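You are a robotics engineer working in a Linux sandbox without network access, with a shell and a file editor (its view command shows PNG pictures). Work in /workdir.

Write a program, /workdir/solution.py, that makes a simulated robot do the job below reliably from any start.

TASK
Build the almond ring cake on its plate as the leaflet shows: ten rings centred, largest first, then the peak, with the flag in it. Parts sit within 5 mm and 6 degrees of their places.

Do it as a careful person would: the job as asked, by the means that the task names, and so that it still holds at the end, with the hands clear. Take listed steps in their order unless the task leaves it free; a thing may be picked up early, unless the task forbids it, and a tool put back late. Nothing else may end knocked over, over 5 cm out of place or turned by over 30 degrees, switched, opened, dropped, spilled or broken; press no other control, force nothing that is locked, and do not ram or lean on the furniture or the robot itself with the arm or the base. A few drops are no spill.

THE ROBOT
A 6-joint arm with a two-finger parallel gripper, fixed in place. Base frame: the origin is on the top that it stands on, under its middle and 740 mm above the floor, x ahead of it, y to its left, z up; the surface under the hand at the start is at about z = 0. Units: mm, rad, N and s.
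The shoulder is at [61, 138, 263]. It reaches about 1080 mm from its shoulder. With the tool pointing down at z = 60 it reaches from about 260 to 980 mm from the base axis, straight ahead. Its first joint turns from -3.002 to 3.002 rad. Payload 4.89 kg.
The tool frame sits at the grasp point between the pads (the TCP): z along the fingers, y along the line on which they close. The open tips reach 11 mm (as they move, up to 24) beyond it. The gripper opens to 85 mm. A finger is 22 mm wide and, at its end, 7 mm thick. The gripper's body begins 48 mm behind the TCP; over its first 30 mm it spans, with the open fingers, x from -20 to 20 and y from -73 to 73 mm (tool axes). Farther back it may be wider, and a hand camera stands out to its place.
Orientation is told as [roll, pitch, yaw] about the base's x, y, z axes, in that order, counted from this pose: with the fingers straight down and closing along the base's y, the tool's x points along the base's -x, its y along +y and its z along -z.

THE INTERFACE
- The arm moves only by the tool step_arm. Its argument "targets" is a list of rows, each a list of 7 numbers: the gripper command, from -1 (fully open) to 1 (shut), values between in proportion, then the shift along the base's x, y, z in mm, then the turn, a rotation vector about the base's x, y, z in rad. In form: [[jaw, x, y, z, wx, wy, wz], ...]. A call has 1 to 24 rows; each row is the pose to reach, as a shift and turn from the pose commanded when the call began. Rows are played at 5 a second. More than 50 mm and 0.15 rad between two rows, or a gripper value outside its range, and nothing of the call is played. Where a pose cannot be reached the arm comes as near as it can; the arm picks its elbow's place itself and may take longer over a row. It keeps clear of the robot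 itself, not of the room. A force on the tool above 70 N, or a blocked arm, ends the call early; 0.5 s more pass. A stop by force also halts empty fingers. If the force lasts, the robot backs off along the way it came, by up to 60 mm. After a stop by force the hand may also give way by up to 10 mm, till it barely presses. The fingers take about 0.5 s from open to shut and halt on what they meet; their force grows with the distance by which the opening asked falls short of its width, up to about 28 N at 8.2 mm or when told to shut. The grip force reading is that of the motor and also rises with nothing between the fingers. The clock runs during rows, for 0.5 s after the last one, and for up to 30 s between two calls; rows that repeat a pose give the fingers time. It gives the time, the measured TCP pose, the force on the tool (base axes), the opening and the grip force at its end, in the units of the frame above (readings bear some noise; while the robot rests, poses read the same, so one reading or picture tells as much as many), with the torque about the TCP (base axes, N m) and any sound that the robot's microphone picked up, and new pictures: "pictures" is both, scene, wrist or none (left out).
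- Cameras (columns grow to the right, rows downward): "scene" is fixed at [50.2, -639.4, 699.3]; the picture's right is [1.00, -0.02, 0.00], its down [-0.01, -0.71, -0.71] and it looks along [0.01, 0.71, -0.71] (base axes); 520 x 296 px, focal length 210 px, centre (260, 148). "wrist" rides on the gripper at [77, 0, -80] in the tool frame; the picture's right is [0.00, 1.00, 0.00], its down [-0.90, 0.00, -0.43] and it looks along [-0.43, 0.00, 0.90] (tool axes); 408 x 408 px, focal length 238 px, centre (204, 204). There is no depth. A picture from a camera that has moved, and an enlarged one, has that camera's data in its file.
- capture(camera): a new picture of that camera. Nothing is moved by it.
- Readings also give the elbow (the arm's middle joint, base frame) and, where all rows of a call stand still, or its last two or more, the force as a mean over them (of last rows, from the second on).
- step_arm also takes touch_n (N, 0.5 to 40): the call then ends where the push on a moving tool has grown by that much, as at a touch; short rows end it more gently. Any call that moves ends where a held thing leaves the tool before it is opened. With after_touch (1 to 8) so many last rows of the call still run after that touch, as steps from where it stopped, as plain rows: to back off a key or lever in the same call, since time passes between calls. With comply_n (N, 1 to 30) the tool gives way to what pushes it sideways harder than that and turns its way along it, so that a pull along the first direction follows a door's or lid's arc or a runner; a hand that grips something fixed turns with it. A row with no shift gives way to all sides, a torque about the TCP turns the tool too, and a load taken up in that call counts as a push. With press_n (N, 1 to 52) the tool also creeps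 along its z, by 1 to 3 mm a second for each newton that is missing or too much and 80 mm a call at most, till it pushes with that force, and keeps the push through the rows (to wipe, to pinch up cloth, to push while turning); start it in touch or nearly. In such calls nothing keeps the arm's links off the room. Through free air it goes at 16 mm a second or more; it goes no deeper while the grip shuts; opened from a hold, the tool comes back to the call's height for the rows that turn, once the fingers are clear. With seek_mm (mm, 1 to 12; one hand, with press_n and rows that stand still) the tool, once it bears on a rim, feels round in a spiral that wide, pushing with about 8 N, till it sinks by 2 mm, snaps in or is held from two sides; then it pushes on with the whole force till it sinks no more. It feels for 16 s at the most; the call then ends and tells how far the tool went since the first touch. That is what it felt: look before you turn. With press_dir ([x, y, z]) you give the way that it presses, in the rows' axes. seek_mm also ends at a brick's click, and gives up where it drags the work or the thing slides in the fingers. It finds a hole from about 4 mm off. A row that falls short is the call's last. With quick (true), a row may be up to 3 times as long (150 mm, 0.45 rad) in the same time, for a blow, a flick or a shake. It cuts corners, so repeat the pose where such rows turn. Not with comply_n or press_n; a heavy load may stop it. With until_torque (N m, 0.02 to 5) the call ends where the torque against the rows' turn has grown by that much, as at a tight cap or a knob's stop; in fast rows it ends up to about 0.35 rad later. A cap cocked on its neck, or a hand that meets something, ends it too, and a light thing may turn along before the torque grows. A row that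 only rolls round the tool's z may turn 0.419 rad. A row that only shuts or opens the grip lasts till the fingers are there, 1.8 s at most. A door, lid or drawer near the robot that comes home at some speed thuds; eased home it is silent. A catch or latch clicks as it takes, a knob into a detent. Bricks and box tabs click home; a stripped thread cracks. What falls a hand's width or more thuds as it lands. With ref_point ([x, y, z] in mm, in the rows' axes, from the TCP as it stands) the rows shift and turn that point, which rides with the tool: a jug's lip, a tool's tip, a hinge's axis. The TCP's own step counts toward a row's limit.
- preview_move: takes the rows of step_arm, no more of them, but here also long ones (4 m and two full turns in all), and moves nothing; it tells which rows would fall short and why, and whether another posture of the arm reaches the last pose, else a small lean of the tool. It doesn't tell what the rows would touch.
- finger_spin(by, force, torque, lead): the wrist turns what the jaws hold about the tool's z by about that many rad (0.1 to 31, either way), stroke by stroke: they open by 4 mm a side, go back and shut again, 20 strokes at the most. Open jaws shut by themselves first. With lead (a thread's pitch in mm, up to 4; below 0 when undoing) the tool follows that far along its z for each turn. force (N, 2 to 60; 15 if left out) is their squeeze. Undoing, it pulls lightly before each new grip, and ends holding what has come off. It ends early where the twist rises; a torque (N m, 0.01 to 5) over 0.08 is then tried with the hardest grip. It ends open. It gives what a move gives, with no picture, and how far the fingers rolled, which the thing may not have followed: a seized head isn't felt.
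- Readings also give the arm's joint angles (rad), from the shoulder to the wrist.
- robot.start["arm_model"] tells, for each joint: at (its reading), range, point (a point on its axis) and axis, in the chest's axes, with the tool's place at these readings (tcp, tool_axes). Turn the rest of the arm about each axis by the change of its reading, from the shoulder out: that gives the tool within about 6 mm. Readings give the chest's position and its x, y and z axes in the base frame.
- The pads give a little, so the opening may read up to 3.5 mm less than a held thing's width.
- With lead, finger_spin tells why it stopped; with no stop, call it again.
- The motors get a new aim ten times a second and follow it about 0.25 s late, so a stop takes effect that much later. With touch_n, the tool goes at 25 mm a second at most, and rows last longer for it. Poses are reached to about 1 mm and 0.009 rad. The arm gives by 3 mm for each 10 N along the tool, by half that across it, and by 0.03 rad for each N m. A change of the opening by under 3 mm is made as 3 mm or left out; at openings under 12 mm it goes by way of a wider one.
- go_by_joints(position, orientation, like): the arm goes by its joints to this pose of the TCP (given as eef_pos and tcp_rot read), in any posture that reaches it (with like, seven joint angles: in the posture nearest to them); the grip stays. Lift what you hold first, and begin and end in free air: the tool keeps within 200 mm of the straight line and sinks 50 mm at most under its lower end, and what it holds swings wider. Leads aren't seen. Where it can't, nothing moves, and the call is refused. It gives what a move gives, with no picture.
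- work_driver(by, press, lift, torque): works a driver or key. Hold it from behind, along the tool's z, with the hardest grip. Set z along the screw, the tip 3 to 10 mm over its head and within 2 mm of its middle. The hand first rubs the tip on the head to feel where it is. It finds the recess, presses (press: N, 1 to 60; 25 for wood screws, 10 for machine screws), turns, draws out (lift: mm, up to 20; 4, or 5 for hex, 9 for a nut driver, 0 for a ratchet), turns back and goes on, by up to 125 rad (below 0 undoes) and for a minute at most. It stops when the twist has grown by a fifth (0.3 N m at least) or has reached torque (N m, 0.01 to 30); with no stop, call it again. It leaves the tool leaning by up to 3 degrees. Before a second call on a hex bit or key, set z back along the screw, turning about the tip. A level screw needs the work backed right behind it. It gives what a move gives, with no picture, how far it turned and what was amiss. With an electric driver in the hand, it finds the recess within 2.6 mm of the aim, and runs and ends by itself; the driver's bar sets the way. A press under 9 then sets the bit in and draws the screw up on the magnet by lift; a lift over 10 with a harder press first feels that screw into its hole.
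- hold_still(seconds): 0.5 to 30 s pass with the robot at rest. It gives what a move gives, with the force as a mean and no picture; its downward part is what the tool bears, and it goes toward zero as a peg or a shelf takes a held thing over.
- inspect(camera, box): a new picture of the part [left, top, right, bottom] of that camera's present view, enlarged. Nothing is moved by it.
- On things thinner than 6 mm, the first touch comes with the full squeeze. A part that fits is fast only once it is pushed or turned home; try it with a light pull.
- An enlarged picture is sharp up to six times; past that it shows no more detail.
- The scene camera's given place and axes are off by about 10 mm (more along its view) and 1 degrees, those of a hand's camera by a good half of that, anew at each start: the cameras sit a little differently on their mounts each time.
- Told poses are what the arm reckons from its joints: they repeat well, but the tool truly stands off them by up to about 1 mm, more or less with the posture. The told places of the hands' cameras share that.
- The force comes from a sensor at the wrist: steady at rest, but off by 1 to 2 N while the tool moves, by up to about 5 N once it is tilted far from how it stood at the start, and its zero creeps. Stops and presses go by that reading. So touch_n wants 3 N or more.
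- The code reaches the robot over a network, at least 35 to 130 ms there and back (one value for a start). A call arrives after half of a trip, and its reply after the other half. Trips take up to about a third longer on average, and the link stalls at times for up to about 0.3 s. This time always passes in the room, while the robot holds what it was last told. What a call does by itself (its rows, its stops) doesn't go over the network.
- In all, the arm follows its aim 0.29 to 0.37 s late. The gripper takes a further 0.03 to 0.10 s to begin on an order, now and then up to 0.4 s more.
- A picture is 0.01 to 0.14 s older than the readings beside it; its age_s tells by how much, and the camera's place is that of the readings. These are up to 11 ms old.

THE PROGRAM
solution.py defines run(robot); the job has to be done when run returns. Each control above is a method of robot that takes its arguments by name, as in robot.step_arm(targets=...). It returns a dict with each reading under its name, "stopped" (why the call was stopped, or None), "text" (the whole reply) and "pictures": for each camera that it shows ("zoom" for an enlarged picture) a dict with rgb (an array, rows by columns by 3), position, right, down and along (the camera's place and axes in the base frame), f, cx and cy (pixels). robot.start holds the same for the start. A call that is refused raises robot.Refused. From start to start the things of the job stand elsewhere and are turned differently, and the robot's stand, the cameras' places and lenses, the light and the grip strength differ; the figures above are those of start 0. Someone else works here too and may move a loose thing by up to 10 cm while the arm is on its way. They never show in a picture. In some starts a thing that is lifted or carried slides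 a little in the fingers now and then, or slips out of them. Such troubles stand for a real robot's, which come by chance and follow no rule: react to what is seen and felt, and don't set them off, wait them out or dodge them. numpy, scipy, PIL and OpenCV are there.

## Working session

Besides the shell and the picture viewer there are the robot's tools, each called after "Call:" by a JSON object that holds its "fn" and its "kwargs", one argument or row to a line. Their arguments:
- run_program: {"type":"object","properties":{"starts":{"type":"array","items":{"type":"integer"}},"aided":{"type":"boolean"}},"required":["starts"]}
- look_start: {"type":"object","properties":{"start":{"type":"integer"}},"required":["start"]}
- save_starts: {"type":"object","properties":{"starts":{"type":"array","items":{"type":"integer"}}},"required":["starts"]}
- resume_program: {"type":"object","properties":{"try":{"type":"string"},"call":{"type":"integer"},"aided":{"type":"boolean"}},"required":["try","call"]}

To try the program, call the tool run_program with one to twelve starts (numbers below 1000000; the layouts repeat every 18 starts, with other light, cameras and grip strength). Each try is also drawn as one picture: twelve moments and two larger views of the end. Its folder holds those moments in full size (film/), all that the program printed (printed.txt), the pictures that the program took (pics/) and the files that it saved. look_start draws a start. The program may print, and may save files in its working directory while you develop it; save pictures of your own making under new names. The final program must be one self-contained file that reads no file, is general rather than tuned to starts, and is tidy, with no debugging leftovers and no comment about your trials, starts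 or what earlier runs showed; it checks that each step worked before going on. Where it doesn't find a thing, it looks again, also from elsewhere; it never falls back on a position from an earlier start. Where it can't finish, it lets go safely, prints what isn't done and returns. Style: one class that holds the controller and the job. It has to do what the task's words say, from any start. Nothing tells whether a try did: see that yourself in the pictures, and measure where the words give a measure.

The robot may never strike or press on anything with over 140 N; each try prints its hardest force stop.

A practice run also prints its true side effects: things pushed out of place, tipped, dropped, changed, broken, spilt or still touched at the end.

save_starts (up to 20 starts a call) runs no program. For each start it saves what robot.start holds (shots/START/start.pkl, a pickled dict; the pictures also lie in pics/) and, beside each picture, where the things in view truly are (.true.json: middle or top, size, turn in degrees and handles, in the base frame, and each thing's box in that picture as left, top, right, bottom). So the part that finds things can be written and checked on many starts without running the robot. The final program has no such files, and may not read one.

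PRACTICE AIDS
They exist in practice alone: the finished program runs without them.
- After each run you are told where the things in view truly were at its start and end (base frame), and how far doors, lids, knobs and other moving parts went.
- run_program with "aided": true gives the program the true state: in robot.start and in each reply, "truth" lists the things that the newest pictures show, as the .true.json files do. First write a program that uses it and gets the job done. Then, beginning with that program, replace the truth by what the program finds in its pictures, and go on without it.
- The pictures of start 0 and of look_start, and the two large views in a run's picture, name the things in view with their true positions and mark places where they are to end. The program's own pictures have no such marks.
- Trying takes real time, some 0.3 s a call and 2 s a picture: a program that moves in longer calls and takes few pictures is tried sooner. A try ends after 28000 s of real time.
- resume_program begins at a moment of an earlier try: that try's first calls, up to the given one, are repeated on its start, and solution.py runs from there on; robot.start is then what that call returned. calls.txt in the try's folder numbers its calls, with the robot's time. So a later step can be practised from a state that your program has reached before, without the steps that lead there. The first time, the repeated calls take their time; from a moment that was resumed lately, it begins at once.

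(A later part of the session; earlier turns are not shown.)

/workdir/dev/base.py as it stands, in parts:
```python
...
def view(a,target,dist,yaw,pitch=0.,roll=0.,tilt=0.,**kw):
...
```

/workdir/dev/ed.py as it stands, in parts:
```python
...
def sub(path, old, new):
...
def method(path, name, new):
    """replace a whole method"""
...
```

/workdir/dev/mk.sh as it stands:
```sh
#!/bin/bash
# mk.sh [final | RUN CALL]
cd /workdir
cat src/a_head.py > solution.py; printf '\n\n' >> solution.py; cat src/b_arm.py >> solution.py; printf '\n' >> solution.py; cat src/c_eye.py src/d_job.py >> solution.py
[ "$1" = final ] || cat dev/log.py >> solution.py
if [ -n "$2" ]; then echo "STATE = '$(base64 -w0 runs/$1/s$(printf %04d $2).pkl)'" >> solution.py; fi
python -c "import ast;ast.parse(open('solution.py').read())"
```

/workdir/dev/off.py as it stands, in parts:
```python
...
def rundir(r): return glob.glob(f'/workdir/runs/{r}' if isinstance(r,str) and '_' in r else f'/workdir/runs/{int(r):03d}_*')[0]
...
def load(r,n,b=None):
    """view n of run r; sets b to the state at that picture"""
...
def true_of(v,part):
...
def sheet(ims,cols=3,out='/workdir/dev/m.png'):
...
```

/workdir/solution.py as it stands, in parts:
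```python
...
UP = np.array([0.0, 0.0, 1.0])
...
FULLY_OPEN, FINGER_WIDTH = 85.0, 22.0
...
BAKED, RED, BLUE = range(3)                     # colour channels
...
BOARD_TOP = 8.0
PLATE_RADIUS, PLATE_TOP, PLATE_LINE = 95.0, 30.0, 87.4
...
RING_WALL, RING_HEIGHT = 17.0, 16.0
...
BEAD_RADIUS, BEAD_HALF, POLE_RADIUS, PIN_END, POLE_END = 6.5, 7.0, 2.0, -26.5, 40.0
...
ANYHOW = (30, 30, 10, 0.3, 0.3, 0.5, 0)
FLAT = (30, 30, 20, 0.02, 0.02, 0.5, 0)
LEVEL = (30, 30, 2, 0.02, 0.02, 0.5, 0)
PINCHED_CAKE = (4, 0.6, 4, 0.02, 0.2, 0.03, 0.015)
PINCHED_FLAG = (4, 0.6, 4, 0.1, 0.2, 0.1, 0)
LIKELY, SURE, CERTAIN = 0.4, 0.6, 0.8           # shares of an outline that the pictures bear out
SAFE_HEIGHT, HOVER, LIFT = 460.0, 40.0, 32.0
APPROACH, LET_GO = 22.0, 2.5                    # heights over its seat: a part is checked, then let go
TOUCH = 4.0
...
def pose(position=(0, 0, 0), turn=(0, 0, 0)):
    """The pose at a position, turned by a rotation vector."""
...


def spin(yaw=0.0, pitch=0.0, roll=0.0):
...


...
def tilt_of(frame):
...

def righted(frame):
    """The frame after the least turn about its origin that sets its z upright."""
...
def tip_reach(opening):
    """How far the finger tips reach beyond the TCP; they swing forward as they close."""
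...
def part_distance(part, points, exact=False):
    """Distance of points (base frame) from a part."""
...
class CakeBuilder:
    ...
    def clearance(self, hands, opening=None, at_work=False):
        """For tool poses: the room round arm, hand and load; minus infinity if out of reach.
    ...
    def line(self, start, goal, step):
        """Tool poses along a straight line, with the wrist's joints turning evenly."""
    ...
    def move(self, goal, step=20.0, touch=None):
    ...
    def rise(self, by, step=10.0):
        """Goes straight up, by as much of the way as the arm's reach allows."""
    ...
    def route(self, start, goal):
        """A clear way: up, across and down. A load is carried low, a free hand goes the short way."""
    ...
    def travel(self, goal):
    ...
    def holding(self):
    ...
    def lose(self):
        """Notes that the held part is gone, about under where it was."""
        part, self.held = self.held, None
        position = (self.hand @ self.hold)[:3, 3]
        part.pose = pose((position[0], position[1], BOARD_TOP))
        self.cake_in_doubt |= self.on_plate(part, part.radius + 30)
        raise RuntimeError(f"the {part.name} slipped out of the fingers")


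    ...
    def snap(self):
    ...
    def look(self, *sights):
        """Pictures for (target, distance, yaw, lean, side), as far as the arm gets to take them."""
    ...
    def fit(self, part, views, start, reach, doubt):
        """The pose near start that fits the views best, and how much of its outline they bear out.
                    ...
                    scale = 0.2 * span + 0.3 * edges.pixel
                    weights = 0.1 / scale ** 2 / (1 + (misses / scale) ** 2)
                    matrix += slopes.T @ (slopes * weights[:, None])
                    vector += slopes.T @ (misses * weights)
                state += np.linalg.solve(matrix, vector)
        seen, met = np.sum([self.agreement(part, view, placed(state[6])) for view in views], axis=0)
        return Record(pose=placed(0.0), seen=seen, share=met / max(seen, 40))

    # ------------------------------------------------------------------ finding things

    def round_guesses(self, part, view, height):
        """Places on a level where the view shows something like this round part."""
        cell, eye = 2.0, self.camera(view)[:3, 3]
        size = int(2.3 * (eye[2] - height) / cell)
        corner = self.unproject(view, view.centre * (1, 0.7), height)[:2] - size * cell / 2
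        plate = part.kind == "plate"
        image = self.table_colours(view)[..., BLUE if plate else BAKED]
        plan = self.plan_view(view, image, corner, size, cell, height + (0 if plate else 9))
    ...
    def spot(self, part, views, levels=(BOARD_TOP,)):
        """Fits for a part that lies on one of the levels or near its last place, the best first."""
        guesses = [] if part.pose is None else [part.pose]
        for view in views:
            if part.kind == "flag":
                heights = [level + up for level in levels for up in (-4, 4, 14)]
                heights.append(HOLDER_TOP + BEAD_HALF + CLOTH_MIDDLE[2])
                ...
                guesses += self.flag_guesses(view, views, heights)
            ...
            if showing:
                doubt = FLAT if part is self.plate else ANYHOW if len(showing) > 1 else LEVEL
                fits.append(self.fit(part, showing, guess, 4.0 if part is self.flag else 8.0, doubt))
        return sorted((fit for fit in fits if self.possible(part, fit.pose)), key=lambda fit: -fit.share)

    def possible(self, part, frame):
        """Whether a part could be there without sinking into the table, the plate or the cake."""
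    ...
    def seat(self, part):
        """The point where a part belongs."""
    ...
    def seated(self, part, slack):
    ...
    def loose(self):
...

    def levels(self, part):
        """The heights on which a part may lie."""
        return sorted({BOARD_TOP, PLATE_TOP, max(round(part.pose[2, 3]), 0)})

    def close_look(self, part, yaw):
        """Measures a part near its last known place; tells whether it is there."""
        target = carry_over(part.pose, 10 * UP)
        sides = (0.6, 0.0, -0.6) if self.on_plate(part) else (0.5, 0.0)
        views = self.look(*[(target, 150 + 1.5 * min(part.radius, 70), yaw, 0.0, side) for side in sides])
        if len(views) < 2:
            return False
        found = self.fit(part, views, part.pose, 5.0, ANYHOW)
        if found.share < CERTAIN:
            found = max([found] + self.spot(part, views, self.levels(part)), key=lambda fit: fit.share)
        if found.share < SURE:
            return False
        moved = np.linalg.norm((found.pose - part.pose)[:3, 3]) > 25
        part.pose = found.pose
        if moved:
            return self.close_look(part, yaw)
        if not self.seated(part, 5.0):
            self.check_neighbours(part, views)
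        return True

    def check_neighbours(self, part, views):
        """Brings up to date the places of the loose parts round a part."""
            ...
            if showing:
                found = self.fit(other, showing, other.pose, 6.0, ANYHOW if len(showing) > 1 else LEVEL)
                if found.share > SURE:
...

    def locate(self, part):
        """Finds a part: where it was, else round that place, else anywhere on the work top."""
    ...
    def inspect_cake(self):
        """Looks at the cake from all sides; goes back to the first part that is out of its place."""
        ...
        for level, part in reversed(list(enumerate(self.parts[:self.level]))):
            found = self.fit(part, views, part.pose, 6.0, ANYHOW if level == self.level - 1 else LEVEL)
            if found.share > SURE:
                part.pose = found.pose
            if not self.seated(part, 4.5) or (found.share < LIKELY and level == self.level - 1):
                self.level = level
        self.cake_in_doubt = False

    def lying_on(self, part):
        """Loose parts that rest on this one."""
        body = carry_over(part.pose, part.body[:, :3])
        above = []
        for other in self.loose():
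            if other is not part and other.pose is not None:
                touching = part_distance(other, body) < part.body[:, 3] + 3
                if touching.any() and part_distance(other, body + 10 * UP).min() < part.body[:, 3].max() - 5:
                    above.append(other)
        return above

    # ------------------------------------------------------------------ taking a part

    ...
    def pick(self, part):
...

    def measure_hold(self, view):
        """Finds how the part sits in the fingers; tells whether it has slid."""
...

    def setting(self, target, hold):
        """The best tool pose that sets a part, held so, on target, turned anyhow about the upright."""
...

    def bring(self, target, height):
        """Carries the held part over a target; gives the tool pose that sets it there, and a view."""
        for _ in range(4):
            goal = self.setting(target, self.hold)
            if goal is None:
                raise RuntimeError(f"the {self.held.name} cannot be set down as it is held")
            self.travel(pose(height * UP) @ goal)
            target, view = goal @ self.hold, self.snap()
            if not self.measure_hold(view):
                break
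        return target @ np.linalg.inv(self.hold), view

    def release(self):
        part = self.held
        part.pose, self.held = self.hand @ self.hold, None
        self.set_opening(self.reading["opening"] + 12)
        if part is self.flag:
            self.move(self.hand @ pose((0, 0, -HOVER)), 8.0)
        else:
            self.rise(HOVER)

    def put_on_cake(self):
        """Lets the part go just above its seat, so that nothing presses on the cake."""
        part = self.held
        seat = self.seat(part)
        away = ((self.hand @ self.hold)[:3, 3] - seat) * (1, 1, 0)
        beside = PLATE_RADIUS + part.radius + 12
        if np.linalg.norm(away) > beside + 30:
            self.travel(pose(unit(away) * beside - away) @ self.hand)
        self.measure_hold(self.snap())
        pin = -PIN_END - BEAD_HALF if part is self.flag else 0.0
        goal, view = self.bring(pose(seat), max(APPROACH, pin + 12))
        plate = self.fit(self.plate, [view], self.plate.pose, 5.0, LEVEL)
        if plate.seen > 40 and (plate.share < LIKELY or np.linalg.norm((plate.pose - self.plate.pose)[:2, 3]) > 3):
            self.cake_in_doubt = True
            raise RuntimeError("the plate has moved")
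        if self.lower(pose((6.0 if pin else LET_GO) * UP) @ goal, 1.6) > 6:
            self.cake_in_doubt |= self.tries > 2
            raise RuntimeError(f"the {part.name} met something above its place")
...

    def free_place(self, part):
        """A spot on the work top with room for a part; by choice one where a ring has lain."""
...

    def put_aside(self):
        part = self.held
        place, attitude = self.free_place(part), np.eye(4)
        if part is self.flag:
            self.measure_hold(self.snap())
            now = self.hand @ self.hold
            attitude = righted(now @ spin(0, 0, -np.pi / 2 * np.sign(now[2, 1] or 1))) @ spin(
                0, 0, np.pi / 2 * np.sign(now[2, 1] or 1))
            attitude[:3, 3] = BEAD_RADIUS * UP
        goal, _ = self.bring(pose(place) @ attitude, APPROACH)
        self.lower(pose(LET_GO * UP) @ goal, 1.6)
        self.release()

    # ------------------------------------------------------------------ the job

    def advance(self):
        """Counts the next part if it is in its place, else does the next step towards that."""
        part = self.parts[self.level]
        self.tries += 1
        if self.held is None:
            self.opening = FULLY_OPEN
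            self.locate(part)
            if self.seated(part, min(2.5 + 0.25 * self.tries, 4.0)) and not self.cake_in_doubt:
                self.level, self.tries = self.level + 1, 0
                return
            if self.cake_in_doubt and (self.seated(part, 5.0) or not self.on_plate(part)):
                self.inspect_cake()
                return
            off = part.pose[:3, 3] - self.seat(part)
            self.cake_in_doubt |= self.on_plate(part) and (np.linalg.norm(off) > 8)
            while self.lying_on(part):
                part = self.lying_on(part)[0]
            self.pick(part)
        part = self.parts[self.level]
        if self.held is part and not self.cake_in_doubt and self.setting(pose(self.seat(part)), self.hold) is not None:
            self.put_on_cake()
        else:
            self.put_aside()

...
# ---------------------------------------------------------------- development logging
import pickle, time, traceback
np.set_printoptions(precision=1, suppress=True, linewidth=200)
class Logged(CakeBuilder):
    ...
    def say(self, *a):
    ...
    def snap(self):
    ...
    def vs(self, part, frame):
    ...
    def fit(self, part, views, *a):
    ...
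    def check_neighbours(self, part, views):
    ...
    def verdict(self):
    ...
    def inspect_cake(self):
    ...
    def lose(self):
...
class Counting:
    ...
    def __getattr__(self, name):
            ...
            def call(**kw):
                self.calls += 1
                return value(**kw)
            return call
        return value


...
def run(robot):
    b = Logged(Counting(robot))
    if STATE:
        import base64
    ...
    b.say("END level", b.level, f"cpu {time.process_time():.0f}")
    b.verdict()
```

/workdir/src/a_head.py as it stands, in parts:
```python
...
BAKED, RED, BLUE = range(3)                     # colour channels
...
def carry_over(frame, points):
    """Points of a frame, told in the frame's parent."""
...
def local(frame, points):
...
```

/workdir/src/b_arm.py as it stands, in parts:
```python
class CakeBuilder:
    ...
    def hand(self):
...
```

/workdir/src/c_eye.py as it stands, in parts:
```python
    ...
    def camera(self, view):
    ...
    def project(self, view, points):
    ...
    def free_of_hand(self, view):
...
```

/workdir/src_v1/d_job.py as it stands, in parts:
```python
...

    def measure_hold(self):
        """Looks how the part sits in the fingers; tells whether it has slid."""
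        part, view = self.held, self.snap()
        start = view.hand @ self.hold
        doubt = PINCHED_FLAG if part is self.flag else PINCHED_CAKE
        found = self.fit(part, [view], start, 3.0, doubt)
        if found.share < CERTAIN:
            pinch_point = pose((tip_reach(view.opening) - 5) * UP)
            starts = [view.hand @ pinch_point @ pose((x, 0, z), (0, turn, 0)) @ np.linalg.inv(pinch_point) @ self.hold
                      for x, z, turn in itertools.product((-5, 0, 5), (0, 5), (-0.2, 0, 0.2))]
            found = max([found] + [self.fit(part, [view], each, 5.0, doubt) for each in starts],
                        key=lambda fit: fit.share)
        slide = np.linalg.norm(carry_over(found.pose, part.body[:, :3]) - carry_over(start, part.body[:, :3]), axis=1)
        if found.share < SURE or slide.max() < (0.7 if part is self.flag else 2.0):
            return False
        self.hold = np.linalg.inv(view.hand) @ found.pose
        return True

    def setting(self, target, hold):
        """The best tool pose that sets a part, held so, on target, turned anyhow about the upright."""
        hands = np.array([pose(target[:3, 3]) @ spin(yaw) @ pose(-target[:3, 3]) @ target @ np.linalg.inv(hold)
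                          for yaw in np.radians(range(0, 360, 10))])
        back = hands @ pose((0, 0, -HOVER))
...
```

View /workdir/dev/m.png

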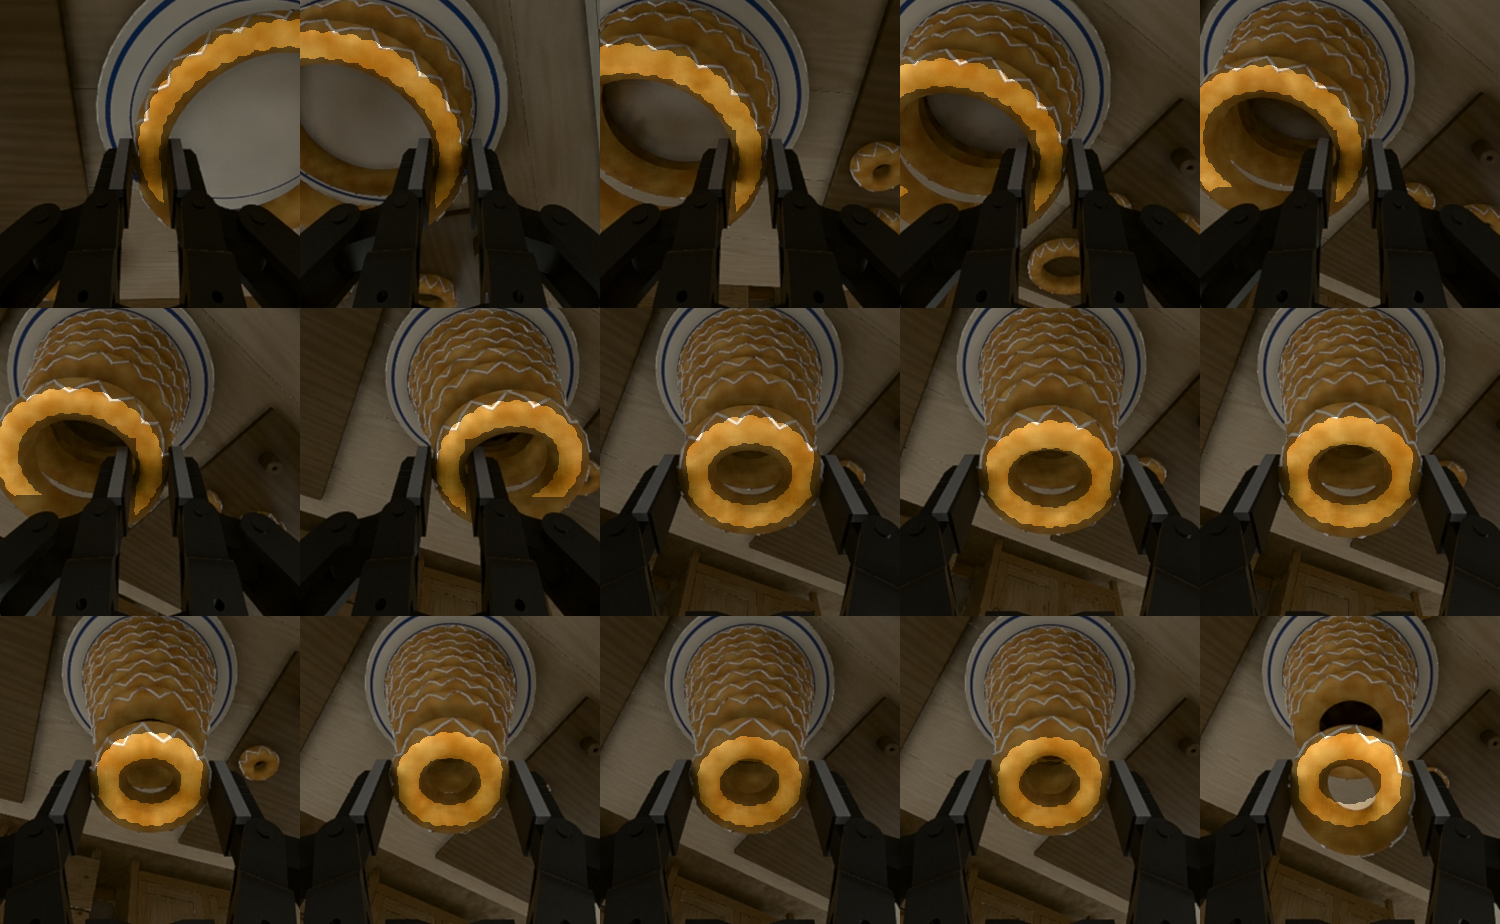

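```bash
cd /workdir; cat > dev/t5.py <<'E'
exec(open('/workdir/dev/off.py').read())
def skin(b,view,part):
    frame=view.hand@b.hold
    cover=np.zeros(view.red.shape,np.float32)
    centres=carry_over(frame,part.body[:,:3]); depth=local(b.camera(view),centres)[:,2]
    for px,r in zip(b.project(view,centres),(part.body[:,3]+1.0)*view.focal/np.maximum(depth,30)):
        cv2.circle(cover,(int(px[0]),int(px[1])),int(r),1,-1)
    return (cover*b.free_of_hand(view))>0
def tex(view):
    t=cv2.GaussianBlur(view.colours[...,BAKED]/(view.red+20),(0,0),0.7)
    return cv2.morphologyEx(t,cv2.MORPH_BLACKHAT,np.ones((7,7),np.uint8))
ims=[]
for run in sys.argv[1:]:
  prev=None
  for n in range(1,len(glob.glob(rundir(run)+'/v*.pkl'))+1):
    try: b,v=load(run,n)
    except Exception as e: continue
    if b.held is None: prev=None; continue
    t=true_of(v,b.held); c=local(v.hand,t['centre']) if t else None
    if t is None: continue
    if prev is not None:
        m=skin(b,v,b.held); x,y=tex(prev[0]),tex(v); ice=m&(x>0.2)
        sh=lambda y: np.minimum(y[ice]/x[ice],1).mean()
        print(run,n,b.held.name,'dtrue',c-prev[1],'tilt',prev[2],t['tilt'],f'share {sh(y):.2f}',ice.sum(),'shifted',' '.join(f'{sh(np.roll(y,k,0)):.2f}' for k in (1,2,3,5)))
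        im=prev[0].rgb.copy(); im[~m]//=2; im[ice]=(0,255,0); ims.append(im[100:,54:354])
    prev=(v,c,t['tilt'])
sheet(ims[:15],5)
E
python dev/t5.py 022_start13 021_start13 019_start13 018_start1 017_start13 016_start13 015_start13 2>&1 | cut -c1-150
```

```text
022_start13 24 140 mm ring dtrue [-0.  -0.3  0.7] tilt 6 5 share 0.75 816 shifted 0.65 0.52 0.39 0.22
022_start13 32 130 mm ring dtrue [-0.2  0.6 -0.6] tilt 4 3 share 0.87 738 shifted 0.76 0.61 0.48 0.28
022_start13 40 120 mm ring dtrue [-0.6  0.  -0.7] tilt 0 0 share 0.78 880 shifted 0.68 0.55 0.43 0.24
022_start13 48 110 mm ring dtrue [-0.  -0.5  0.3] tilt 0 1 share 0.90 748 shifted 0.80 0.64 0.50 0.29
022_start13 56 100 mm ring dtrue [-0.3  0.3 -0.7] tilt 2 1 share 0.93 580 shifted 0.81 0.65 0.51 0.28
022_start13 64 90 mm ring dtrue [-0.   0.8  0.3] tilt 0 1 share 0.87 676 shifted 0.76 0.61 0.46 0.24
022_start13 72 80 mm ring dtrue [ 0.3 -0.1 -0.1] tilt 0 1 share 0.81 633 shifted 0.72 0.58 0.44 0.23
022_start13 80 70 mm ring dtrue [-0.5 -0.1 -0.1] tilt 0 1 share 0.88 591 shifted 0.78 0.62 0.48 0.22
022_start13 81 70 mm ring dtrue [ 0.1  0.2 -0.1] tilt 1 2 share 0.97 386 shifted 0.87 0.72 0.57 0.30
022_start13 87 70 mm ring dtrue [-0.   0.2  0.3] tilt 0 6 share 0.88 367 shifted 0.78 0.64 0.51 0.26
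022_start13 95 60 mm ring dtrue [-0.6 -0.3 -0.5] tilt 0 1 share 0.87 576 shifted 0.76 0.61 0.47 0.23
022_start13 101 60 mm ring dtrue [-0.6  0.2 -0.3] tilt 0 4 share 0.98 247 shifted 0.88 0.72 0.56 0.27
022_start13 102 60 mm ring dtrue [ 0.5 -0.1  0.6] tilt 4 5 share 0.98 69 shifted 0.96 0.88 0.73 0.39
022_start13 108 60 mm ring dtrue [-0.9  0.2  0.4] tilt 0 9 share 0.15 78 shifted 0.18 0.16 0.14 0.07
022_start13 114 60 mm ring dtrue [-0.3  0.1 -0. ] tilt 15 21 share 0.93 481 shifted 0.80 0.61 0.45 0.24
```

```bash
cd /workdir; cp -r src src_v2; cat > /tmp/e1.py <<'E'
exec(open('/workdir/dev/ed.py').read())
# ---- arm
method(B,'play','''
    def play(self, hands, touch=None, let_go=False):
        """Moves through tool poses, and opens at the last if asked; tells whether a touch ended it."""
        steps = [(self.opening, hand) for hand in hands]
        steps += [(min(self.reading["opening"] + 12, FULLY_OPEN), steps[-1][1])] * 2 * let_go
        extra = {} if touch is None else {"touch_n": touch}
        for first in range(0, len(steps), 24):
            now, rows = self.hand, []
            for opening, hand in steps[first:first + 24]:
                turn = Rotation.from_matrix(hand[:3, :3] @ now[:3, :3].T).as_rotvec()
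                rows.append([1 - 2 * opening / FULLY_OPEN, *(hand - now)[:3, 3], *turn])
            self.reading = self.robot.step_arm(targets=np.array(rows).tolist(), **extra)
            if opening != self.opening and not self.reading["stopped"]:
                self.held.pose, self.held, self.opening = hand @ self.hold, None, opening
            if self.held is not None and not self.holding():
                self.lose()
            if self.reading["stopped"] and touch is None:
                raise RuntimeError(f"a move ended early ({self.reading['stopped']})")
            if self.reading["stopped"]:
                return True
            if np.linalg.norm((self.hand - hand)[:3, 3]) > 8:
                raise RuntimeError("the arm fell short of its goal")
        return False
''')
sub(B,'''        part.pose = pose((position[0], position[1], BOARD_TOP))
''','''        over_cake = self.on_plate(pose(position), self.parts[self.level].radius - PLATE_RADIUS)
        part.pose = pose((*position[:2], self.cake_top() if over_cake else BOARD_TOP))
''')
sub(B,"self.on_plate(part, part.radius + 30)","self.on_plate(part.pose, part.radius + 30)")
# ---- eye
sub(C,'''    # ------------------------------------------------------------------ finding things
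''','''    def settle(self, part, views, start, reach):
        """Fits a part at rest. A round one is taken to lie level unless a tilt fits clearly better."""
        if len(views) < 2:
            return self.fit(part, views, start, reach, LEVEL)
        if part is self.flag:
            return self.fit(part, views, start, reach, ANYHOW)
        flat = self.fit(part, views, righted(start), reach, FLAT)
        if flat.share > CERTAIN or part is self.plate:
            return flat
        tilted = self.fit(part, views, start, reach, ANYHOW)
        return tilted if tilted.share > flat.share + 0.1 else flat

    def has_slid(self, before, after):
        """Whether the held part's markings have left the pixels that they had in an earlier view."""
        part, cover = self.held, np.zeros(before.red.shape, np.float32)
        centres = carry_over(before.hand @ self.hold, part.body[:, :3])
        radii = (part.body[:, 3] + 1) * before.focal / local(self.camera(before), centres)[:, 2].clip(30)
        for pixel, radius in zip(self.project(before, centres).astype(int).tolist(), radii):
            cv2.circle(cover, pixel, int(radius), 1, -1)
        marks = []
        for view in (before, after):
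            tint = view.colours[..., RED if part is self.flag else BAKED].clip(0) / (view.red + 20)
            marks.append(cv2.morphologyEx(cv2.GaussianBlur(tint, (0, 0), 0.7), cv2.MORPH_BLACKHAT,
                                          np.ones((15, 15) if part is self.flag else (7, 7), np.uint8)))
        marked = (marks[0] > 0.2) & (cover * self.free_of_hand(before) > 0)
        self.kept = np.minimum(marks[1][marked] / marks[0][marked], 1).sum() / max(marked.sum(), 1), marked.sum()
        return np.minimum(marks[1][marked] / marks[0][marked], 1).sum() < 0.58 * marked.sum()

    # ------------------------------------------------------------------ finding things
''')
sub(C,'''                doubt = FLAT if part is self.plate else ANYHOW if len(showing) > 1 else LEVEL
                fits.append(self.fit(part, showing, guess, 4.0 if part is self.flag else 8.0, doubt))
''','''                fits.append(self.settle(part, showing, guess, 4.0 if part is self.flag else 8.0))
''')
# ---- job
method(D,'on_plate','''
    def on_plate(self, frame, beyond=0.0):
        return np.linalg.norm((frame - self.plate.pose)[:2, 3]) < PLATE_RADIUS + beyond

    def cake_top(self):
        return self.plate.pose[2, 3] + self.level * RING_HEIGHT
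''')
method(D,'levels','''
    def levels(self, part):
        """The heights on which a part may lie."""
        heights = {BOARD_TOP, PLATE_TOP, max(round(part.pose[2, 3]), 0)}
        if self.on_plate(part.pose, 100):
            heights |= {round(self.cake_top()), round(self.cake_top() - RING_HEIGHT)}
        return sorted(heights)

    def search(self, part, views):
        """The best fit for a part: at its last place, else anywhere in the views, else leaning."""
        fits = [self.settle(part, views, part.pose, 5.0)]
        if fits[0].share < CERTAIN:
            fits += self.spot(part, views, self.levels(part))
        best = max(fits, key=lambda fit: fit.share)
        if 0.25 < best.share < CERTAIN and part is not self.flag:
            starts = [righted(best.pose) @ pose(part.radius * tilt / 2 * UP, tilt * axis)
                      for axis in spokes(6) for tilt in (0.25, 0.55)]
            fits = [self.fit(part, views, start, 8.0, ANYHOW) for start in starts]
            fits = [fit for fit in fits if fit.share > best.share + 0.1 and self.possible(part, fit.pose)]
            best = max([best] + fits, key=lambda fit: fit.share)
        return best
''')
method(D,'close_look','''
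    def close_look(self, part, yaw):
        """Measures a part near its last known place; tells whether it is there."""
        for _ in range(3):
            target = carry_over(part.pose, 10 * UP)
            sides = (0.6, 0.0, -0.6) if self.on_plate(part.pose) else (0.5, 0.0)
            views = self.look(*[(target, 150 + 1.5 * min(part.radius, 70), yaw, 0.0, side) for side in sides])
            if len(views) < 2:
                return False
            found = self.search(part, views)
            if found.share < SURE:
                return False
            moved = np.linalg.norm((found.pose - part.pose)[:3, 3]) > 25
            part.pose = found.pose
            if not moved:
                if not self.seated(part, 5.0):
                    self.check_neighbours(part, views)
                return True
        return False
''')
sub(D,"found = self.fit(other, showing, other.pose, 6.0, ANYHOW if len(showing) > 1 else LEVEL)","found = self.settle(other, showing, other.pose, 6.0)")
sub(D,'''            found = self.fit(part, views, part.pose, 6.0, ANYHOW if level == self.level - 1 else LEVEL)
            if found.share > SURE:
                part.pose = found.pose
            if not self.seated(part, 4.5) or (found.share < LIKELY and level == self.level - 1):
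                self.level = level
''','''            on_top = level == self.level - 1
            if on_top:
                found = self.settle(part, views, part.pose, 6.0)
            else:
                found = self.fit(part, views, part.pose, 6.0, LEVEL)
            if found.share > SURE:
                part.pose = found.pose
            if not self.seated(part, 4.5) or (on_top and found.share < SURE):
                self.level = level
''')
method(D,'lying_on','''
    def lying_on(self, part):
        """The loose part that has to come off this one first, or else the part itself."""
        body = carry_over(part.pose, part.body[:, :3])
        for other in self.loose():
            if other is not part and other.pose is not None:
                higher = carry_over(other.pose, other.body[:, :3])[:, 2].mean() > body[:, 2].mean() + 1
                touching = (part_distance(other, body) < part.body[:, 3] + 3).any()
                if higher and touching and part_distance(other, body + 10 * UP).min() < part.body[:, 3].max() - 5:
                    return self.lying_on(other)
        return part
''')
method(D,'measure_hold','''
    def measure_hold(self):
        """Takes a picture of the held part and notes how it sits in the fingers; gives that view."""
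        part, view = self.held, self.snap()
        part.pose = start = view.hand @ self.hold
        doubt = PINCHED_FLAG if part is self.flag else PINCHED_CAKE
        found = self.fit(part, [view], start, 3.0, doubt)
        if found.share < CERTAIN:
            pinch_point = view.hand @ pose((tip_reach(view.opening) - 5) * UP)
            starts = [pinch_point @ pose((x, 0, z), (0, turn, 0)) @ np.linalg.inv(pinch_point) @ start
                      for x, z, turn in itertools.product((-5, 0, 5), (0, 5), (-0.2, 0, 0.2))]
            found = max([found] + [self.fit(part, [view], each, 5.0, doubt) for each in starts],
                        key=lambda fit: fit.share)
        slides = carry_over(found.pose, part.body[:, :3]) - carry_over(start, part.body[:, :3])
        if found.share > SURE and np.linalg.norm(slides, axis=1).mean() > (0.5 if part is self.flag else 1.8):
            part.pose, self.hold = found.pose, np.linalg.inv(view.hand) @ found.pose
        return view
''')
method(D,'bring','''
    def bring(self, target, height):
        """Carries the held part over a target; gives the tool pose that sets it there."""
        goal = self.setting(target, self.hold)
        if goal is None:
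            raise RuntimeError(f"the {self.held.name} cannot be set down as it is held")
        self.travel(pose(height * UP) @ goal)
        return goal

    def go_beside_plate(self):
        """Holds the part next to the plate, where the camera sees it against the work top."""
        middle, around = (self.hand @ self.hold)[:3, 3], spokes(24)
        shifts = (self.plate.pose[:3, 3] + around * (PLATE_RADIUS + self.held.radius + 12) - middle) * (1, 1, 0)
        hands = np.array([pose(shift) @ self.hand for shift in shifts])
        cost = np.linalg.norm(shifts, axis=1) + 40 * (around @ self.hand[:3, 0])
        if self.on_plate(pose(middle), self.held.radius) or cost.min() > 60:
            for hand in hands[np.argsort(cost)[:10]]:
                way = self.route(self.hand, hand) if self.clearance([hand])[0] > 5 else None
                if way is not None:
                    self.play(way)
                    return
''')
method(D,'release','''
    def set_down(self, goal, gap):
        """Lowers the held part to a gap over its place and lets it go, unless it meets something."""
        part, goal = self.held, pose(gap * UP) @ goal
        if self.play(self.line(self.hand, goal, 2.0 if part is self.flag else 5.0) + [goal], TOUCH, let_go=True):
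            if (self.hand - goal)[2, 3] > 6:
                raise RuntimeError(f"the {part.name} met something above its place")
            self.play([pose(1.5 * UP) @ self.hand], let_go=True)
        if part is self.flag:
            self.move(self.hand @ pose((0, 0, -HOVER)), 8.0)
        else:
            self.rise(HOVER)
''')
method(D,'put_on_cake','''
    def put_on_cake(self):
        """Lets the part go just above its seat, so that nothing presses on the cake."""
        part = self.held
        pin = -PIN_END - BEAD_HALF if part is self.flag else 0.0
        self.go_beside_plate()
        before = self.measure_hold()
        goal = self.bring(pose(self.seat(part)), max(APPROACH, pin + 10))
        view = self.snap()
        if self.has_slid(before, view):
            raise RuntimeError(f"the {part.name} has slid in the fingers")
        plate = self.fit(self.plate, [view], self.plate.pose, 5.0, LEVEL)
        if plate.seen > 40 and (plate.share < LIKELY or np.linalg.norm((plate.pose - self.plate.pose)[:2, 3]) > 3):
            self.cake_in_doubt = True
            raise RuntimeError("the plate has moved")
        self.set_down(goal, 6.0 if pin else LET_GO)
''')
method(D,'put_aside','''
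    def put_aside(self):
        part = self.held
        place, attitude = self.free_place(part), np.eye(4)
        if part is self.flag:
            self.measure_hold()
            now = self.hand @ self.hold
            on_side = spin(0, 0, np.pi / 2 * np.sign(now[2, 1] or 1))
            attitude = righted(now @ on_side.T) @ on_side
            attitude[:3, 3] = BEAD_RADIUS * UP
        target = self.bring(pose(place) @ attitude, APPROACH) @ self.hold
        self.measure_hold()
        self.set_down(target @ np.linalg.inv(self.hold), LET_GO)
''')
method(D,'advance','''
    def advance(self):
        """Counts the next part if it is in its place, else does the next step towards that."""
        part = self.parts[self.level]
        self.tries += 1
        if self.held is None:
            self.opening = FULLY_OPEN
            self.locate(part)
            if self.seated(part, 3.6) and not self.cake_in_doubt:
                self.level, self.tries = self.level + 1, 0
                return
            on_plate = self.on_plate(part.pose)
            if self.cake_in_doubt and (self.seated(part, 5.0) or not on_plate):
                self.inspect_cake()
                return
            self.cake_in_doubt |= on_plate and np.linalg.norm(part.pose[:3, 3] - self.seat(part)) > 12
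            self.pick(self.lying_on(part))
        fit_to_seat = self.held is part and self.setting(pose(self.seat(part)), self.hold) is not None
        if fit_to_seat and not self.cake_in_doubt and self.tries % 6:
            self.put_on_cake()
        else:
            self.put_aside()
''')
sub(A,"APPROACH, LET_GO = 22.0, 2.5 ","APPROACH, LET_GO = 22.0, 3.0 ")
# ---- log
sub(L,"self.on_plate(part)","self.on_plate(part.pose)")
method(L,'measure_hold','''
    def measure_hold(self):
        self.fits = []
        old = self.hold
        view = super().measure_hold()
        d = np.linalg.inv(old) @ self.hold
        self.say("  hold", "same" if old is self.hold else f"SLID {self.hold[:3, 3] - old[:3, 3]} {np.degrees(tilt_of(d)):.0f}deg", self.best(self.held), "| was", self.vs(self.held, self.hand @ old).split(" t")[-1], "F", self.reading["gripper_force"])
        return view

    def has_slid(self, before, after):
        r = super().has_slid(before, after)
        self.say("  hover", "SLID" if r else "same", f"{self.kept[0]:.2f}/{self.kept[1]}", self.vs(self.held, self.hand @ self.hold))
        return r

    def set_down(self, goal, gap):
        c = self.robot.calls
        try:
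            super().set_down(goal, gap)
        finally:
            if self.robot.calls - c != 2:
                self.say("  set_down calls", self.robot.calls - c, self.reading["stopped"])
''')
sub(L,'''                self.calls += 1
''','''                self.calls += 1
                signal.setitimer(signal.ITIMER_VIRTUAL, 200)
                if self.calls > 1500:
                    raise SystemError("too many calls")
''')
sub(L,"import pickle, time, traceback","import pickle, signal, time, traceback")
sub(L,'''    b = Logged(Counting(robot))
''','''    def stuck(*_):
        raise SystemError("stuck")
    try:
        signal.signal(signal.SIGVTALRM, stuck)
    except ValueError:
        print("no watchdog")
        signal.setitimer = lambda *a: None
    b = Logged(Counting(robot))
''')
sub(L,'''    b.verdict()
''','''    b.verdict()
    signal.setitimer(signal.ITIMER_VIRTUAL, 0)
''')
E
python /tmp/e1.py && dev/mk.sh && grep -n "while \|release(\|on_plate(" solution.py; cat > dev/t4.py <<'E'
exec(open('/workdir/dev/off.py').read())
for ns,k in (((73,74,75),6),((82,83,84),7),((88,89,90),7),((96,97,98),8),((103,104,105),8),((109,110,111),8),((115,116,117),8),((159,160),8),((159,160),7),((91,92),8)):
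    b=None; V=[]
    for n in ns: b,v=load('022_start13',n,b); V.append(v)
    p=b.parts[k]; 
    if ns==(159,160) and k==7: p.pose=b.parts[8].pose; b.parts[8].pose=None; b.level=7
    t=time.time(); f=b.search(p,V)
    print(ns,p.name,f'{f.share:.2f}/{f.seen}',carry_over(f.pose,8*UP),f'{np.degrees(tilt_of(f.pose)):.1f}',true_of(v,p)['centre'],f'{time.time()-t:.1f}s')
E
python dev/t4.py
```

```text
536:        over_cake = self.on_plate(pose(position), self.parts[self.level].radius - PLATE_RADIUS)
538:        self.cake_in_doubt |= self.on_plate(part.pose, part.radius + 30)
998:    def on_plate(self, frame, beyond=0.0):
1021:        if self.on_plate(part.pose, 100):
1043:            sides = (0.6, 0.0, -0.6) if self.on_plate(part.pose) else (0.5, 0.0)
1258:        if self.on_plate(pose(middle), self.held.radius) or cost.min() > 60:
1330:            on_plate = self.on_plate(part.pose)
1457:        self.say("look", part.name, self.best(part), "seat-off", part.pose[:3, 3] - self.seat(part) if self.on_plate(part.pose) else "")
(73, 74, 75) 80 mm ring 0.94/195 [547.7  12.3 134.2] 0.1 [548.0, 13.0, 134.0] 0.0s
(82, 83, 84) 70 mm ring 0.97/154 [544.9  11.9 149.9] 0.2 [545.0, 12.0, 150.0] 0.0s
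(88, 89, 90) 70 mm ring 0.94/154 [547.   11.7 149.8] 0.1 [547.0, 12.0, 150.0] 0.0s
(96, 97, 98) 60 mm ring 0.91/152 [547.4  10.9 165.8] 0.0 [548.0, 11.0, 166.0] 0.0s
(103, 104, 105) 60 mm ring 0.86/146 [542.1  12.3 166.1] 0.1 [542.0, 13.0, 166.0] 0.0s
(109, 110, 111) 60 mm ring 0.88/147 [542.7  12.6 165.8] 0.1 [543.0, 13.0, 166.0] 0.0s
(115, 116, 117) 60 mm ring 0.86/108 [553.2  18.1 150.5] 0.3 [554.0, 19.0, 150.0] 0.0s
(159, 160) 60 mm ring 0.66/108 [451.7  92.4  23.5] 29.9 [559.0, 12.0, 149.0] 1.2s
(159, 160) 70 mm ring 0.80/166 [459.7  93.9  13.8] 0.1 [460.0, 94.0, 8.0] 1.2s
(91, 92) 60 mm ring 0.82/288 [370.3 -98.8  15.3] 0.2 [371.0, -99.0, 16.0] 0.0s
```

Call:
{"fn": "run_program", "kwargs": {
  "starts": [13,0],
  "aided": true
}}

```text
start 13: the program ran to its end; ended at 981 s after 530 calls; force stops 0; side effects: none; picture: runs/023_start13/film.png
truly, at the start (base frame, mm): footed cake plate middle [548.0, 12.0, 15.0], turned 46.0 degrees; almond ring middle [360.0, -384.0, 16.0], turned 42.0 degrees; almond ring middle [969.0, 153.0, 16.0], turned -6.0 degrees; almond ring middle [286.0, -230.0, 16.0], turned 45.0 degrees; almond ring middle [579.0, -227.0, 16.0], turned -111.0 degrees; almond ring middle [807.0, 37.0, 16.0], turned 113.0 degrees; almond ring middle [788.0, 331.0, 16.0], turned 87.0 degrees; almond ring middle [774.0, 173.0, 16.0], turned 45.0 degrees; almond ring middle [437.0, -260.0, 16.0], turned 40.0 degrees; almond ring middle [371.0, -99.0, 16.0], turned 143.0 degrees; almond ring middle [714.0, 99.0, 16.0], turned 65.0 degrees; almond peak middle [711.0, 251.0, 21.0], turned 45.0 degrees; cake flag middle [919.0, 315.0, 6.0], turned 132.0 degrees; blue t-shirt middle [588.0, 622.0, 37.0], its own corners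 (two of the hem, then the upper outer ends) [[630.0, 643.0, 5.0], [595.0, 601.0, 5.0], [532.0, 539.0, 5.0], [584.0, 691.0, 5.0]], the middle of its top edge [566.0, 602.0, 61.0], 19% lying open; washing basin middle [590.0, 612.0, 43.0], turned 45.0 degrees; ring cake leaflet middle [337.0, 158.0, 133.0], turned 51.0 degrees
truly, at the end (base frame, mm): footed cake plate middle [548.0, 12.0, 15.0], turned 46.0 degrees; almond ring middle [547.0, 12.0, 38.0], turned 91.0 degrees; almond ring middle [548.0, 12.0, 54.0], turned -95.0 degrees; almond ring middle [547.0, 12.0, 70.0], turned 75.0 degrees; almond ring middle [548.0, 12.0, 86.0], turned -90.0 degrees; almond ring middle [547.0, 13.0, 102.0], turned 103.0 degrees; almond ring middle [547.0, 12.0, 118.0], turned 66.0 degrees; almond ring middle [548.0, 12.0, 134.0], turned 36.0 degrees; almond ring middle [547.0, 12.0, 150.0], turned 72.0 degrees; almond ring middle [548.0, 12.0, 166.0], turned 163.0 degrees; almond ring middle [548.0, 11.0, 182.0], turned 53.0 degrees; almond peak middle [550.0, 11.0, 203.0], turned 23.0 degrees; cake flag middle [551.0, -206.0, 12.0], turned -95.0 degrees; ring cake leaflet middle [338.0, 157.0, 133.0], turned 50.0 degrees
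 c437]   lower left -0.3 F [-0.4, 0.2, 0.4] 
[812s p157 c438]   squeeze w13.0 asked 7.0 12.9 25.5 calls 1
[816s p157 c440]   LOST flag [693.7, -27.3, 278.7] stopped in row 8: the held thing left the tool; the commanded pose is now the measured one None 6.1
Trying again: the flag slipped out of the fingers.
[824s p159 c445] look flag n2 share 0.00/129 [707.9 -27.2  14.8] t0.0 seat-off 
[824s p159 c445]   close look FAILED flag
[839s p163 c453] look flag n1 share 0.99/252 [ 550.8 -206.2   12.2] t90.0 err[-0.2 -0.2  0.2] T90 seat-off 
[860s p167 c462] inspect 11 -> 11 0.89/156 0.63/70 0.58/65 0.62/60 0.61/62 0.56/85 0.57/81 0.70/82 0.59/81 0.62/93 0.69/249
[860s p167 c462]    offs 0.6 0.6 1.8 0.5 0.7 0.6 1.0 0.5 0.6 1.1 2.6
[867s p169 c466] look flag n1 share 1.00/254 [ 550.7 -206.2   11.8] t89.3 err[-0.3 -0.2 -0.2] T90 seat-off 
Trying again: there is no room to grip the flag.
[876s p171 c471] look flag n1 share 0.99/254 [ 550.7 -206.1   12.4] t88.7 err[-0.3 -0.1  0.4] T90 seat-off 
Trying again: there is no room to grip the flag.
[884s p173 c476] look flag n1 share 0.99/254 [ 550.6 -206.2   12.1] t89.1 err[-0.4 -0.2  0.1] T90 seat-off 
Trying again: there is no room to grip the flag.
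[892s p175 c481] look flag n1 share 0.98/254 [ 550.6 -206.2   11.9] t89.0 err[-0.4 -0.2 -0.1] T90 seat-off 
Trying again: there is no room to grip the flag.
[900s p177 c486] look flag n1 share 0.98/254 [ 550.8 -206.1   12.1] t88.9 err[-0.2 -0.1  0.1] T90 seat-off 
Trying again: there is no room to grip the flag.
[908s p179 c491] look flag n1 share 0.99/254 [ 550.7 -206.2   11.9] t88.9 err[-0.3 -0.2 -0.1] T90 seat-off 
Trying again: there is no room to grip the flag.
[916s p181 c496] look flag n1 share 0.99/254 [ 550.6 -206.3   12.7] t89.1 err[-0.4 -0.3  0.7] T90 seat-off 
Trying again: there is no room to grip the flag.
[925s p183 c501] look flag n1 share 1.00/254 [ 550.7 -206.3   12.9] t88.9 err[-0.3 -0.3  0.9] T90 seat-off 
Trying again: there is no room to grip the flag.
[933s p185 c506] look flag n1 share 0.99/254 [ 550.7 -206.2   12.3] t89.2 err[-0.3 -0.2  0.3] T90 seat-off 
Trying again: there is no room to grip the flag.
Stopped: it will not stay in its place.
[935s p185 c508] shift leaflet -126 [424.7 256.4 133. ] 50.0 limit -3.14
[980s p189 c528] shifted [344.4 160.6 133. ] 50.0 limit -0.67 true [338.0, 157.0, 133.0] 50.0 0
Not done: flag.
[981s p189 c529] END level 11 cpu 36
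TRUE off/z/tilt 1/0/0 0/0/0 1/0/0 0/0/0 1/0/0 1/0/0 0/0/0 1/0/0 0/0/0 1/0/0 2/0/0 204/-217/90

start 0: the program ran to its end; ended at 751 s after 400 calls; force stops 0; side effects: none; picture: runs/023_start0/film.png
truly, at the start (base frame, mm): footed cake plate middle [650.0, -73.0, 15.0], turned 145.0 degrees; almond ring middle [408.0, -377.0, 16.0], turned -41.0 degrees; almond ring middle [942.0, 152.0, 16.0], turned 44.0 degrees; almond ring middle [240.0, -252.0, 16.0], turned 47.0 degrees; almond ring middle [555.0, -284.0, 16.0], turned -117.0 degrees; almond ring middle [822.0, 17.0, 16.0], turned 44.0 degrees; almond ring middle [811.0, 315.0, 16.0], turned 44.0 degrees; almond ring middle [774.0, 172.0, 16.0], turned 44.0 degrees; almond ring middle [398.0, -192.0, 16.0], turned -77.0 degrees; almond ring middle [329.0, -86.0, 16.0], turned -51.0 degrees; almond ring middle [725.0, 81.0, 16.0], turned 44.0 degrees; almond peak middle [841.0, 221.0, 21.0], turned -151.0 degrees; cake flag middle [677.0, 128.0, 12.0], turned -127.0 degrees; ring cake leaflet middle [414.0, 235.0, 133.0], turned 37.0 degrees; right cooling board middle [816.0, 164.0, 14.0], turned 44.0 degrees
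truly, at the end (base frame, mm): footed cake plate middle [650.0, -73.0, 15.0], turned 145.0 degrees; almond ring middle [650.0, -74.0, 38.0], turned -22.0 degrees; almond ring middle [649.0, -73.0, 54.0], turned -27.0 degrees; almond ring middle [650.0, -73.0, 70.0], turned 107.0 degrees; almond ring middle [649.0, -72.0, 86.0], turned -89.0 degrees; almond ring middle [650.0, -72.0, 102.0], turned 33.0 degrees; almond ring middle [650.0, -73.0, 118.0], turned 13.0 degrees; almond ring middle [649.0, -73.0, 134.0], turned 26.0 degrees; almond ring middle [649.0, -73.0, 150.0], turned -55.0 degrees; almond ring middle [649.0, -73.0, 166.0], turned -30.0 degrees; almond ring middle [650.0, -74.0, 182.0], turned 35.0 degrees; almond peak middle [649.0, -74.0, 203.0], turned -172.0 degrees; cake flag middle [632.0, -76.0, 228.0], turned -175.0 degrees
squeeze w50.0 asked 44.6 46.8 4.8 calls 5
[497s p95 c270]   hold same n1 share 0.98/108 [723.3  80.7  48.3] t0.7 err[-0.7  0.7  0.3] T0 | was 0.6 err[-0.5  0.6  0.1] T0 F 4.9
[501s p96 c272]   hover same 0.85/445 [648.8 -72.4 203.7] t0.3 err[-1.2  0.6 -0.3] T1
[516s p99 c280] look 50 mm ring n1 share 0.94/152 [649.3 -73.5 181.8] t0.2 err[-0.7  0.5 -0.2] T0 seat-off [ 0.2 -0.6 -0.2]
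[522s p101 c284] look peak n36 share 0.77/176 [839.8 221.4  20.4] t1.1 err[-1.2  0.4 -0.6] T0 seat-off 
[522s p101 c284]   grip peak cost 0.0 angles [ 6.3  0.  -0.  -6.3] room 37
[528s p102 c287]   lower left 0.0 F [-0.3, 0.3, 0.5] 
[529s p102 c288]   squeeze w38.0 asked 34.6 36.4 5.1 calls 1
[534s p103 c291]   hold same n1 share 0.88/52 [738.8  16.   51.8] t0.2 err[-1.2  0.  -0.2] T0 | was 0.0 err[-1.5 -0.3  0.1] T0 F 5.3
[538s p104 c293]   hover same 0.90/391 [648.8 -72.2 224.4] t0.1 err[-1.2  0.8  0.4] T0
[553s p107 c301] look peak n1 share 0.81/108 [649.2 -73.7 202.5] t0.1 err[-0.8  0.3 -0.5] T0 seat-off [ 0.  -0.8  0. ]
[560s p109 c305] look flag n1 share 1.00/252 [675.7 127.8  12.6] t89.7 err[-1.3 -0.2  0.6] T90 seat-off 
[560s p109 c305]   grip flag cost 0.0 angles [  0.1   0.   -0.  -36.7] room 46
[566s p110 c308]   lower left 0.5 F [-0.3, 0.8, 0.7] 
[568s p110 c309]   squeeze w13.0 asked 7.0 12.8 15.8 calls 1
[571s p111 c312]   hold same n1 share 1.00/99 [674.1  66.6  44.8] t90.1 err[-0.9  0.6  0.8] T91 | was 89.7 err[-0.6  0.6  0.7] T91 F 15.7
[580s p112 c315]   hover same 0.96/792 [635.4 -78.1 258.1] t0.1 err[ 0.4 -0.1  1.1] T1
[597s p115 c323] look flag n11 share 0.51/181 [630.2 -80.6 234.6] t4.3 err[-1.8 -4.6  6.6] T7 seat-off [0. 0. 6.]
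[597s p115 c323]   close look FAILED flag
[616s p120 c333] look flag n11 share 0.60/175 [626.6 -73.5 233. ] t3.5 err[-5.4  2.5  5. ] T7 seat-off [0. 0. 6.]
[616s p120 c333]   close look FAILED flag
[658s p130 c354] look flag n8 share 0.56/52 [638.4 -78.9 234.6] t3.6 err[ 6.4 -2.9  6.6] T7 seat-off [0. 0. 6.]
[658s p130 c354]   close look FAILED flag
[703s p140 c376] look flag n11 share 0.54/181 [629.9 -80.2 234.3] t3.9 err[-2.1 -4.2  6.3] T7 seat-off [0. 0. 6.]
[703s p140 c376]   close look FAILED flag
[748s p150 c398] look flag n11 share 0.57/182 [635.4 -80.8 235.7] t9.7 err[ 3.4 -4.8  7.7] T7 seat-off [0. 0. 6.]
[748s p150 c398]   close look FAILED flag
Stopped: the flag is not to be found.
Not done: flag.
[750s p150 c399] END level 11 cpu 29
TRUE off/z/tilt 1/0/0 1/0/0 0/0/0 1/0/0 1/0/0 0/0/0 1/0/0 1/0/0 1/0/0 1/0/0 1/0/0 4/-1/7
```

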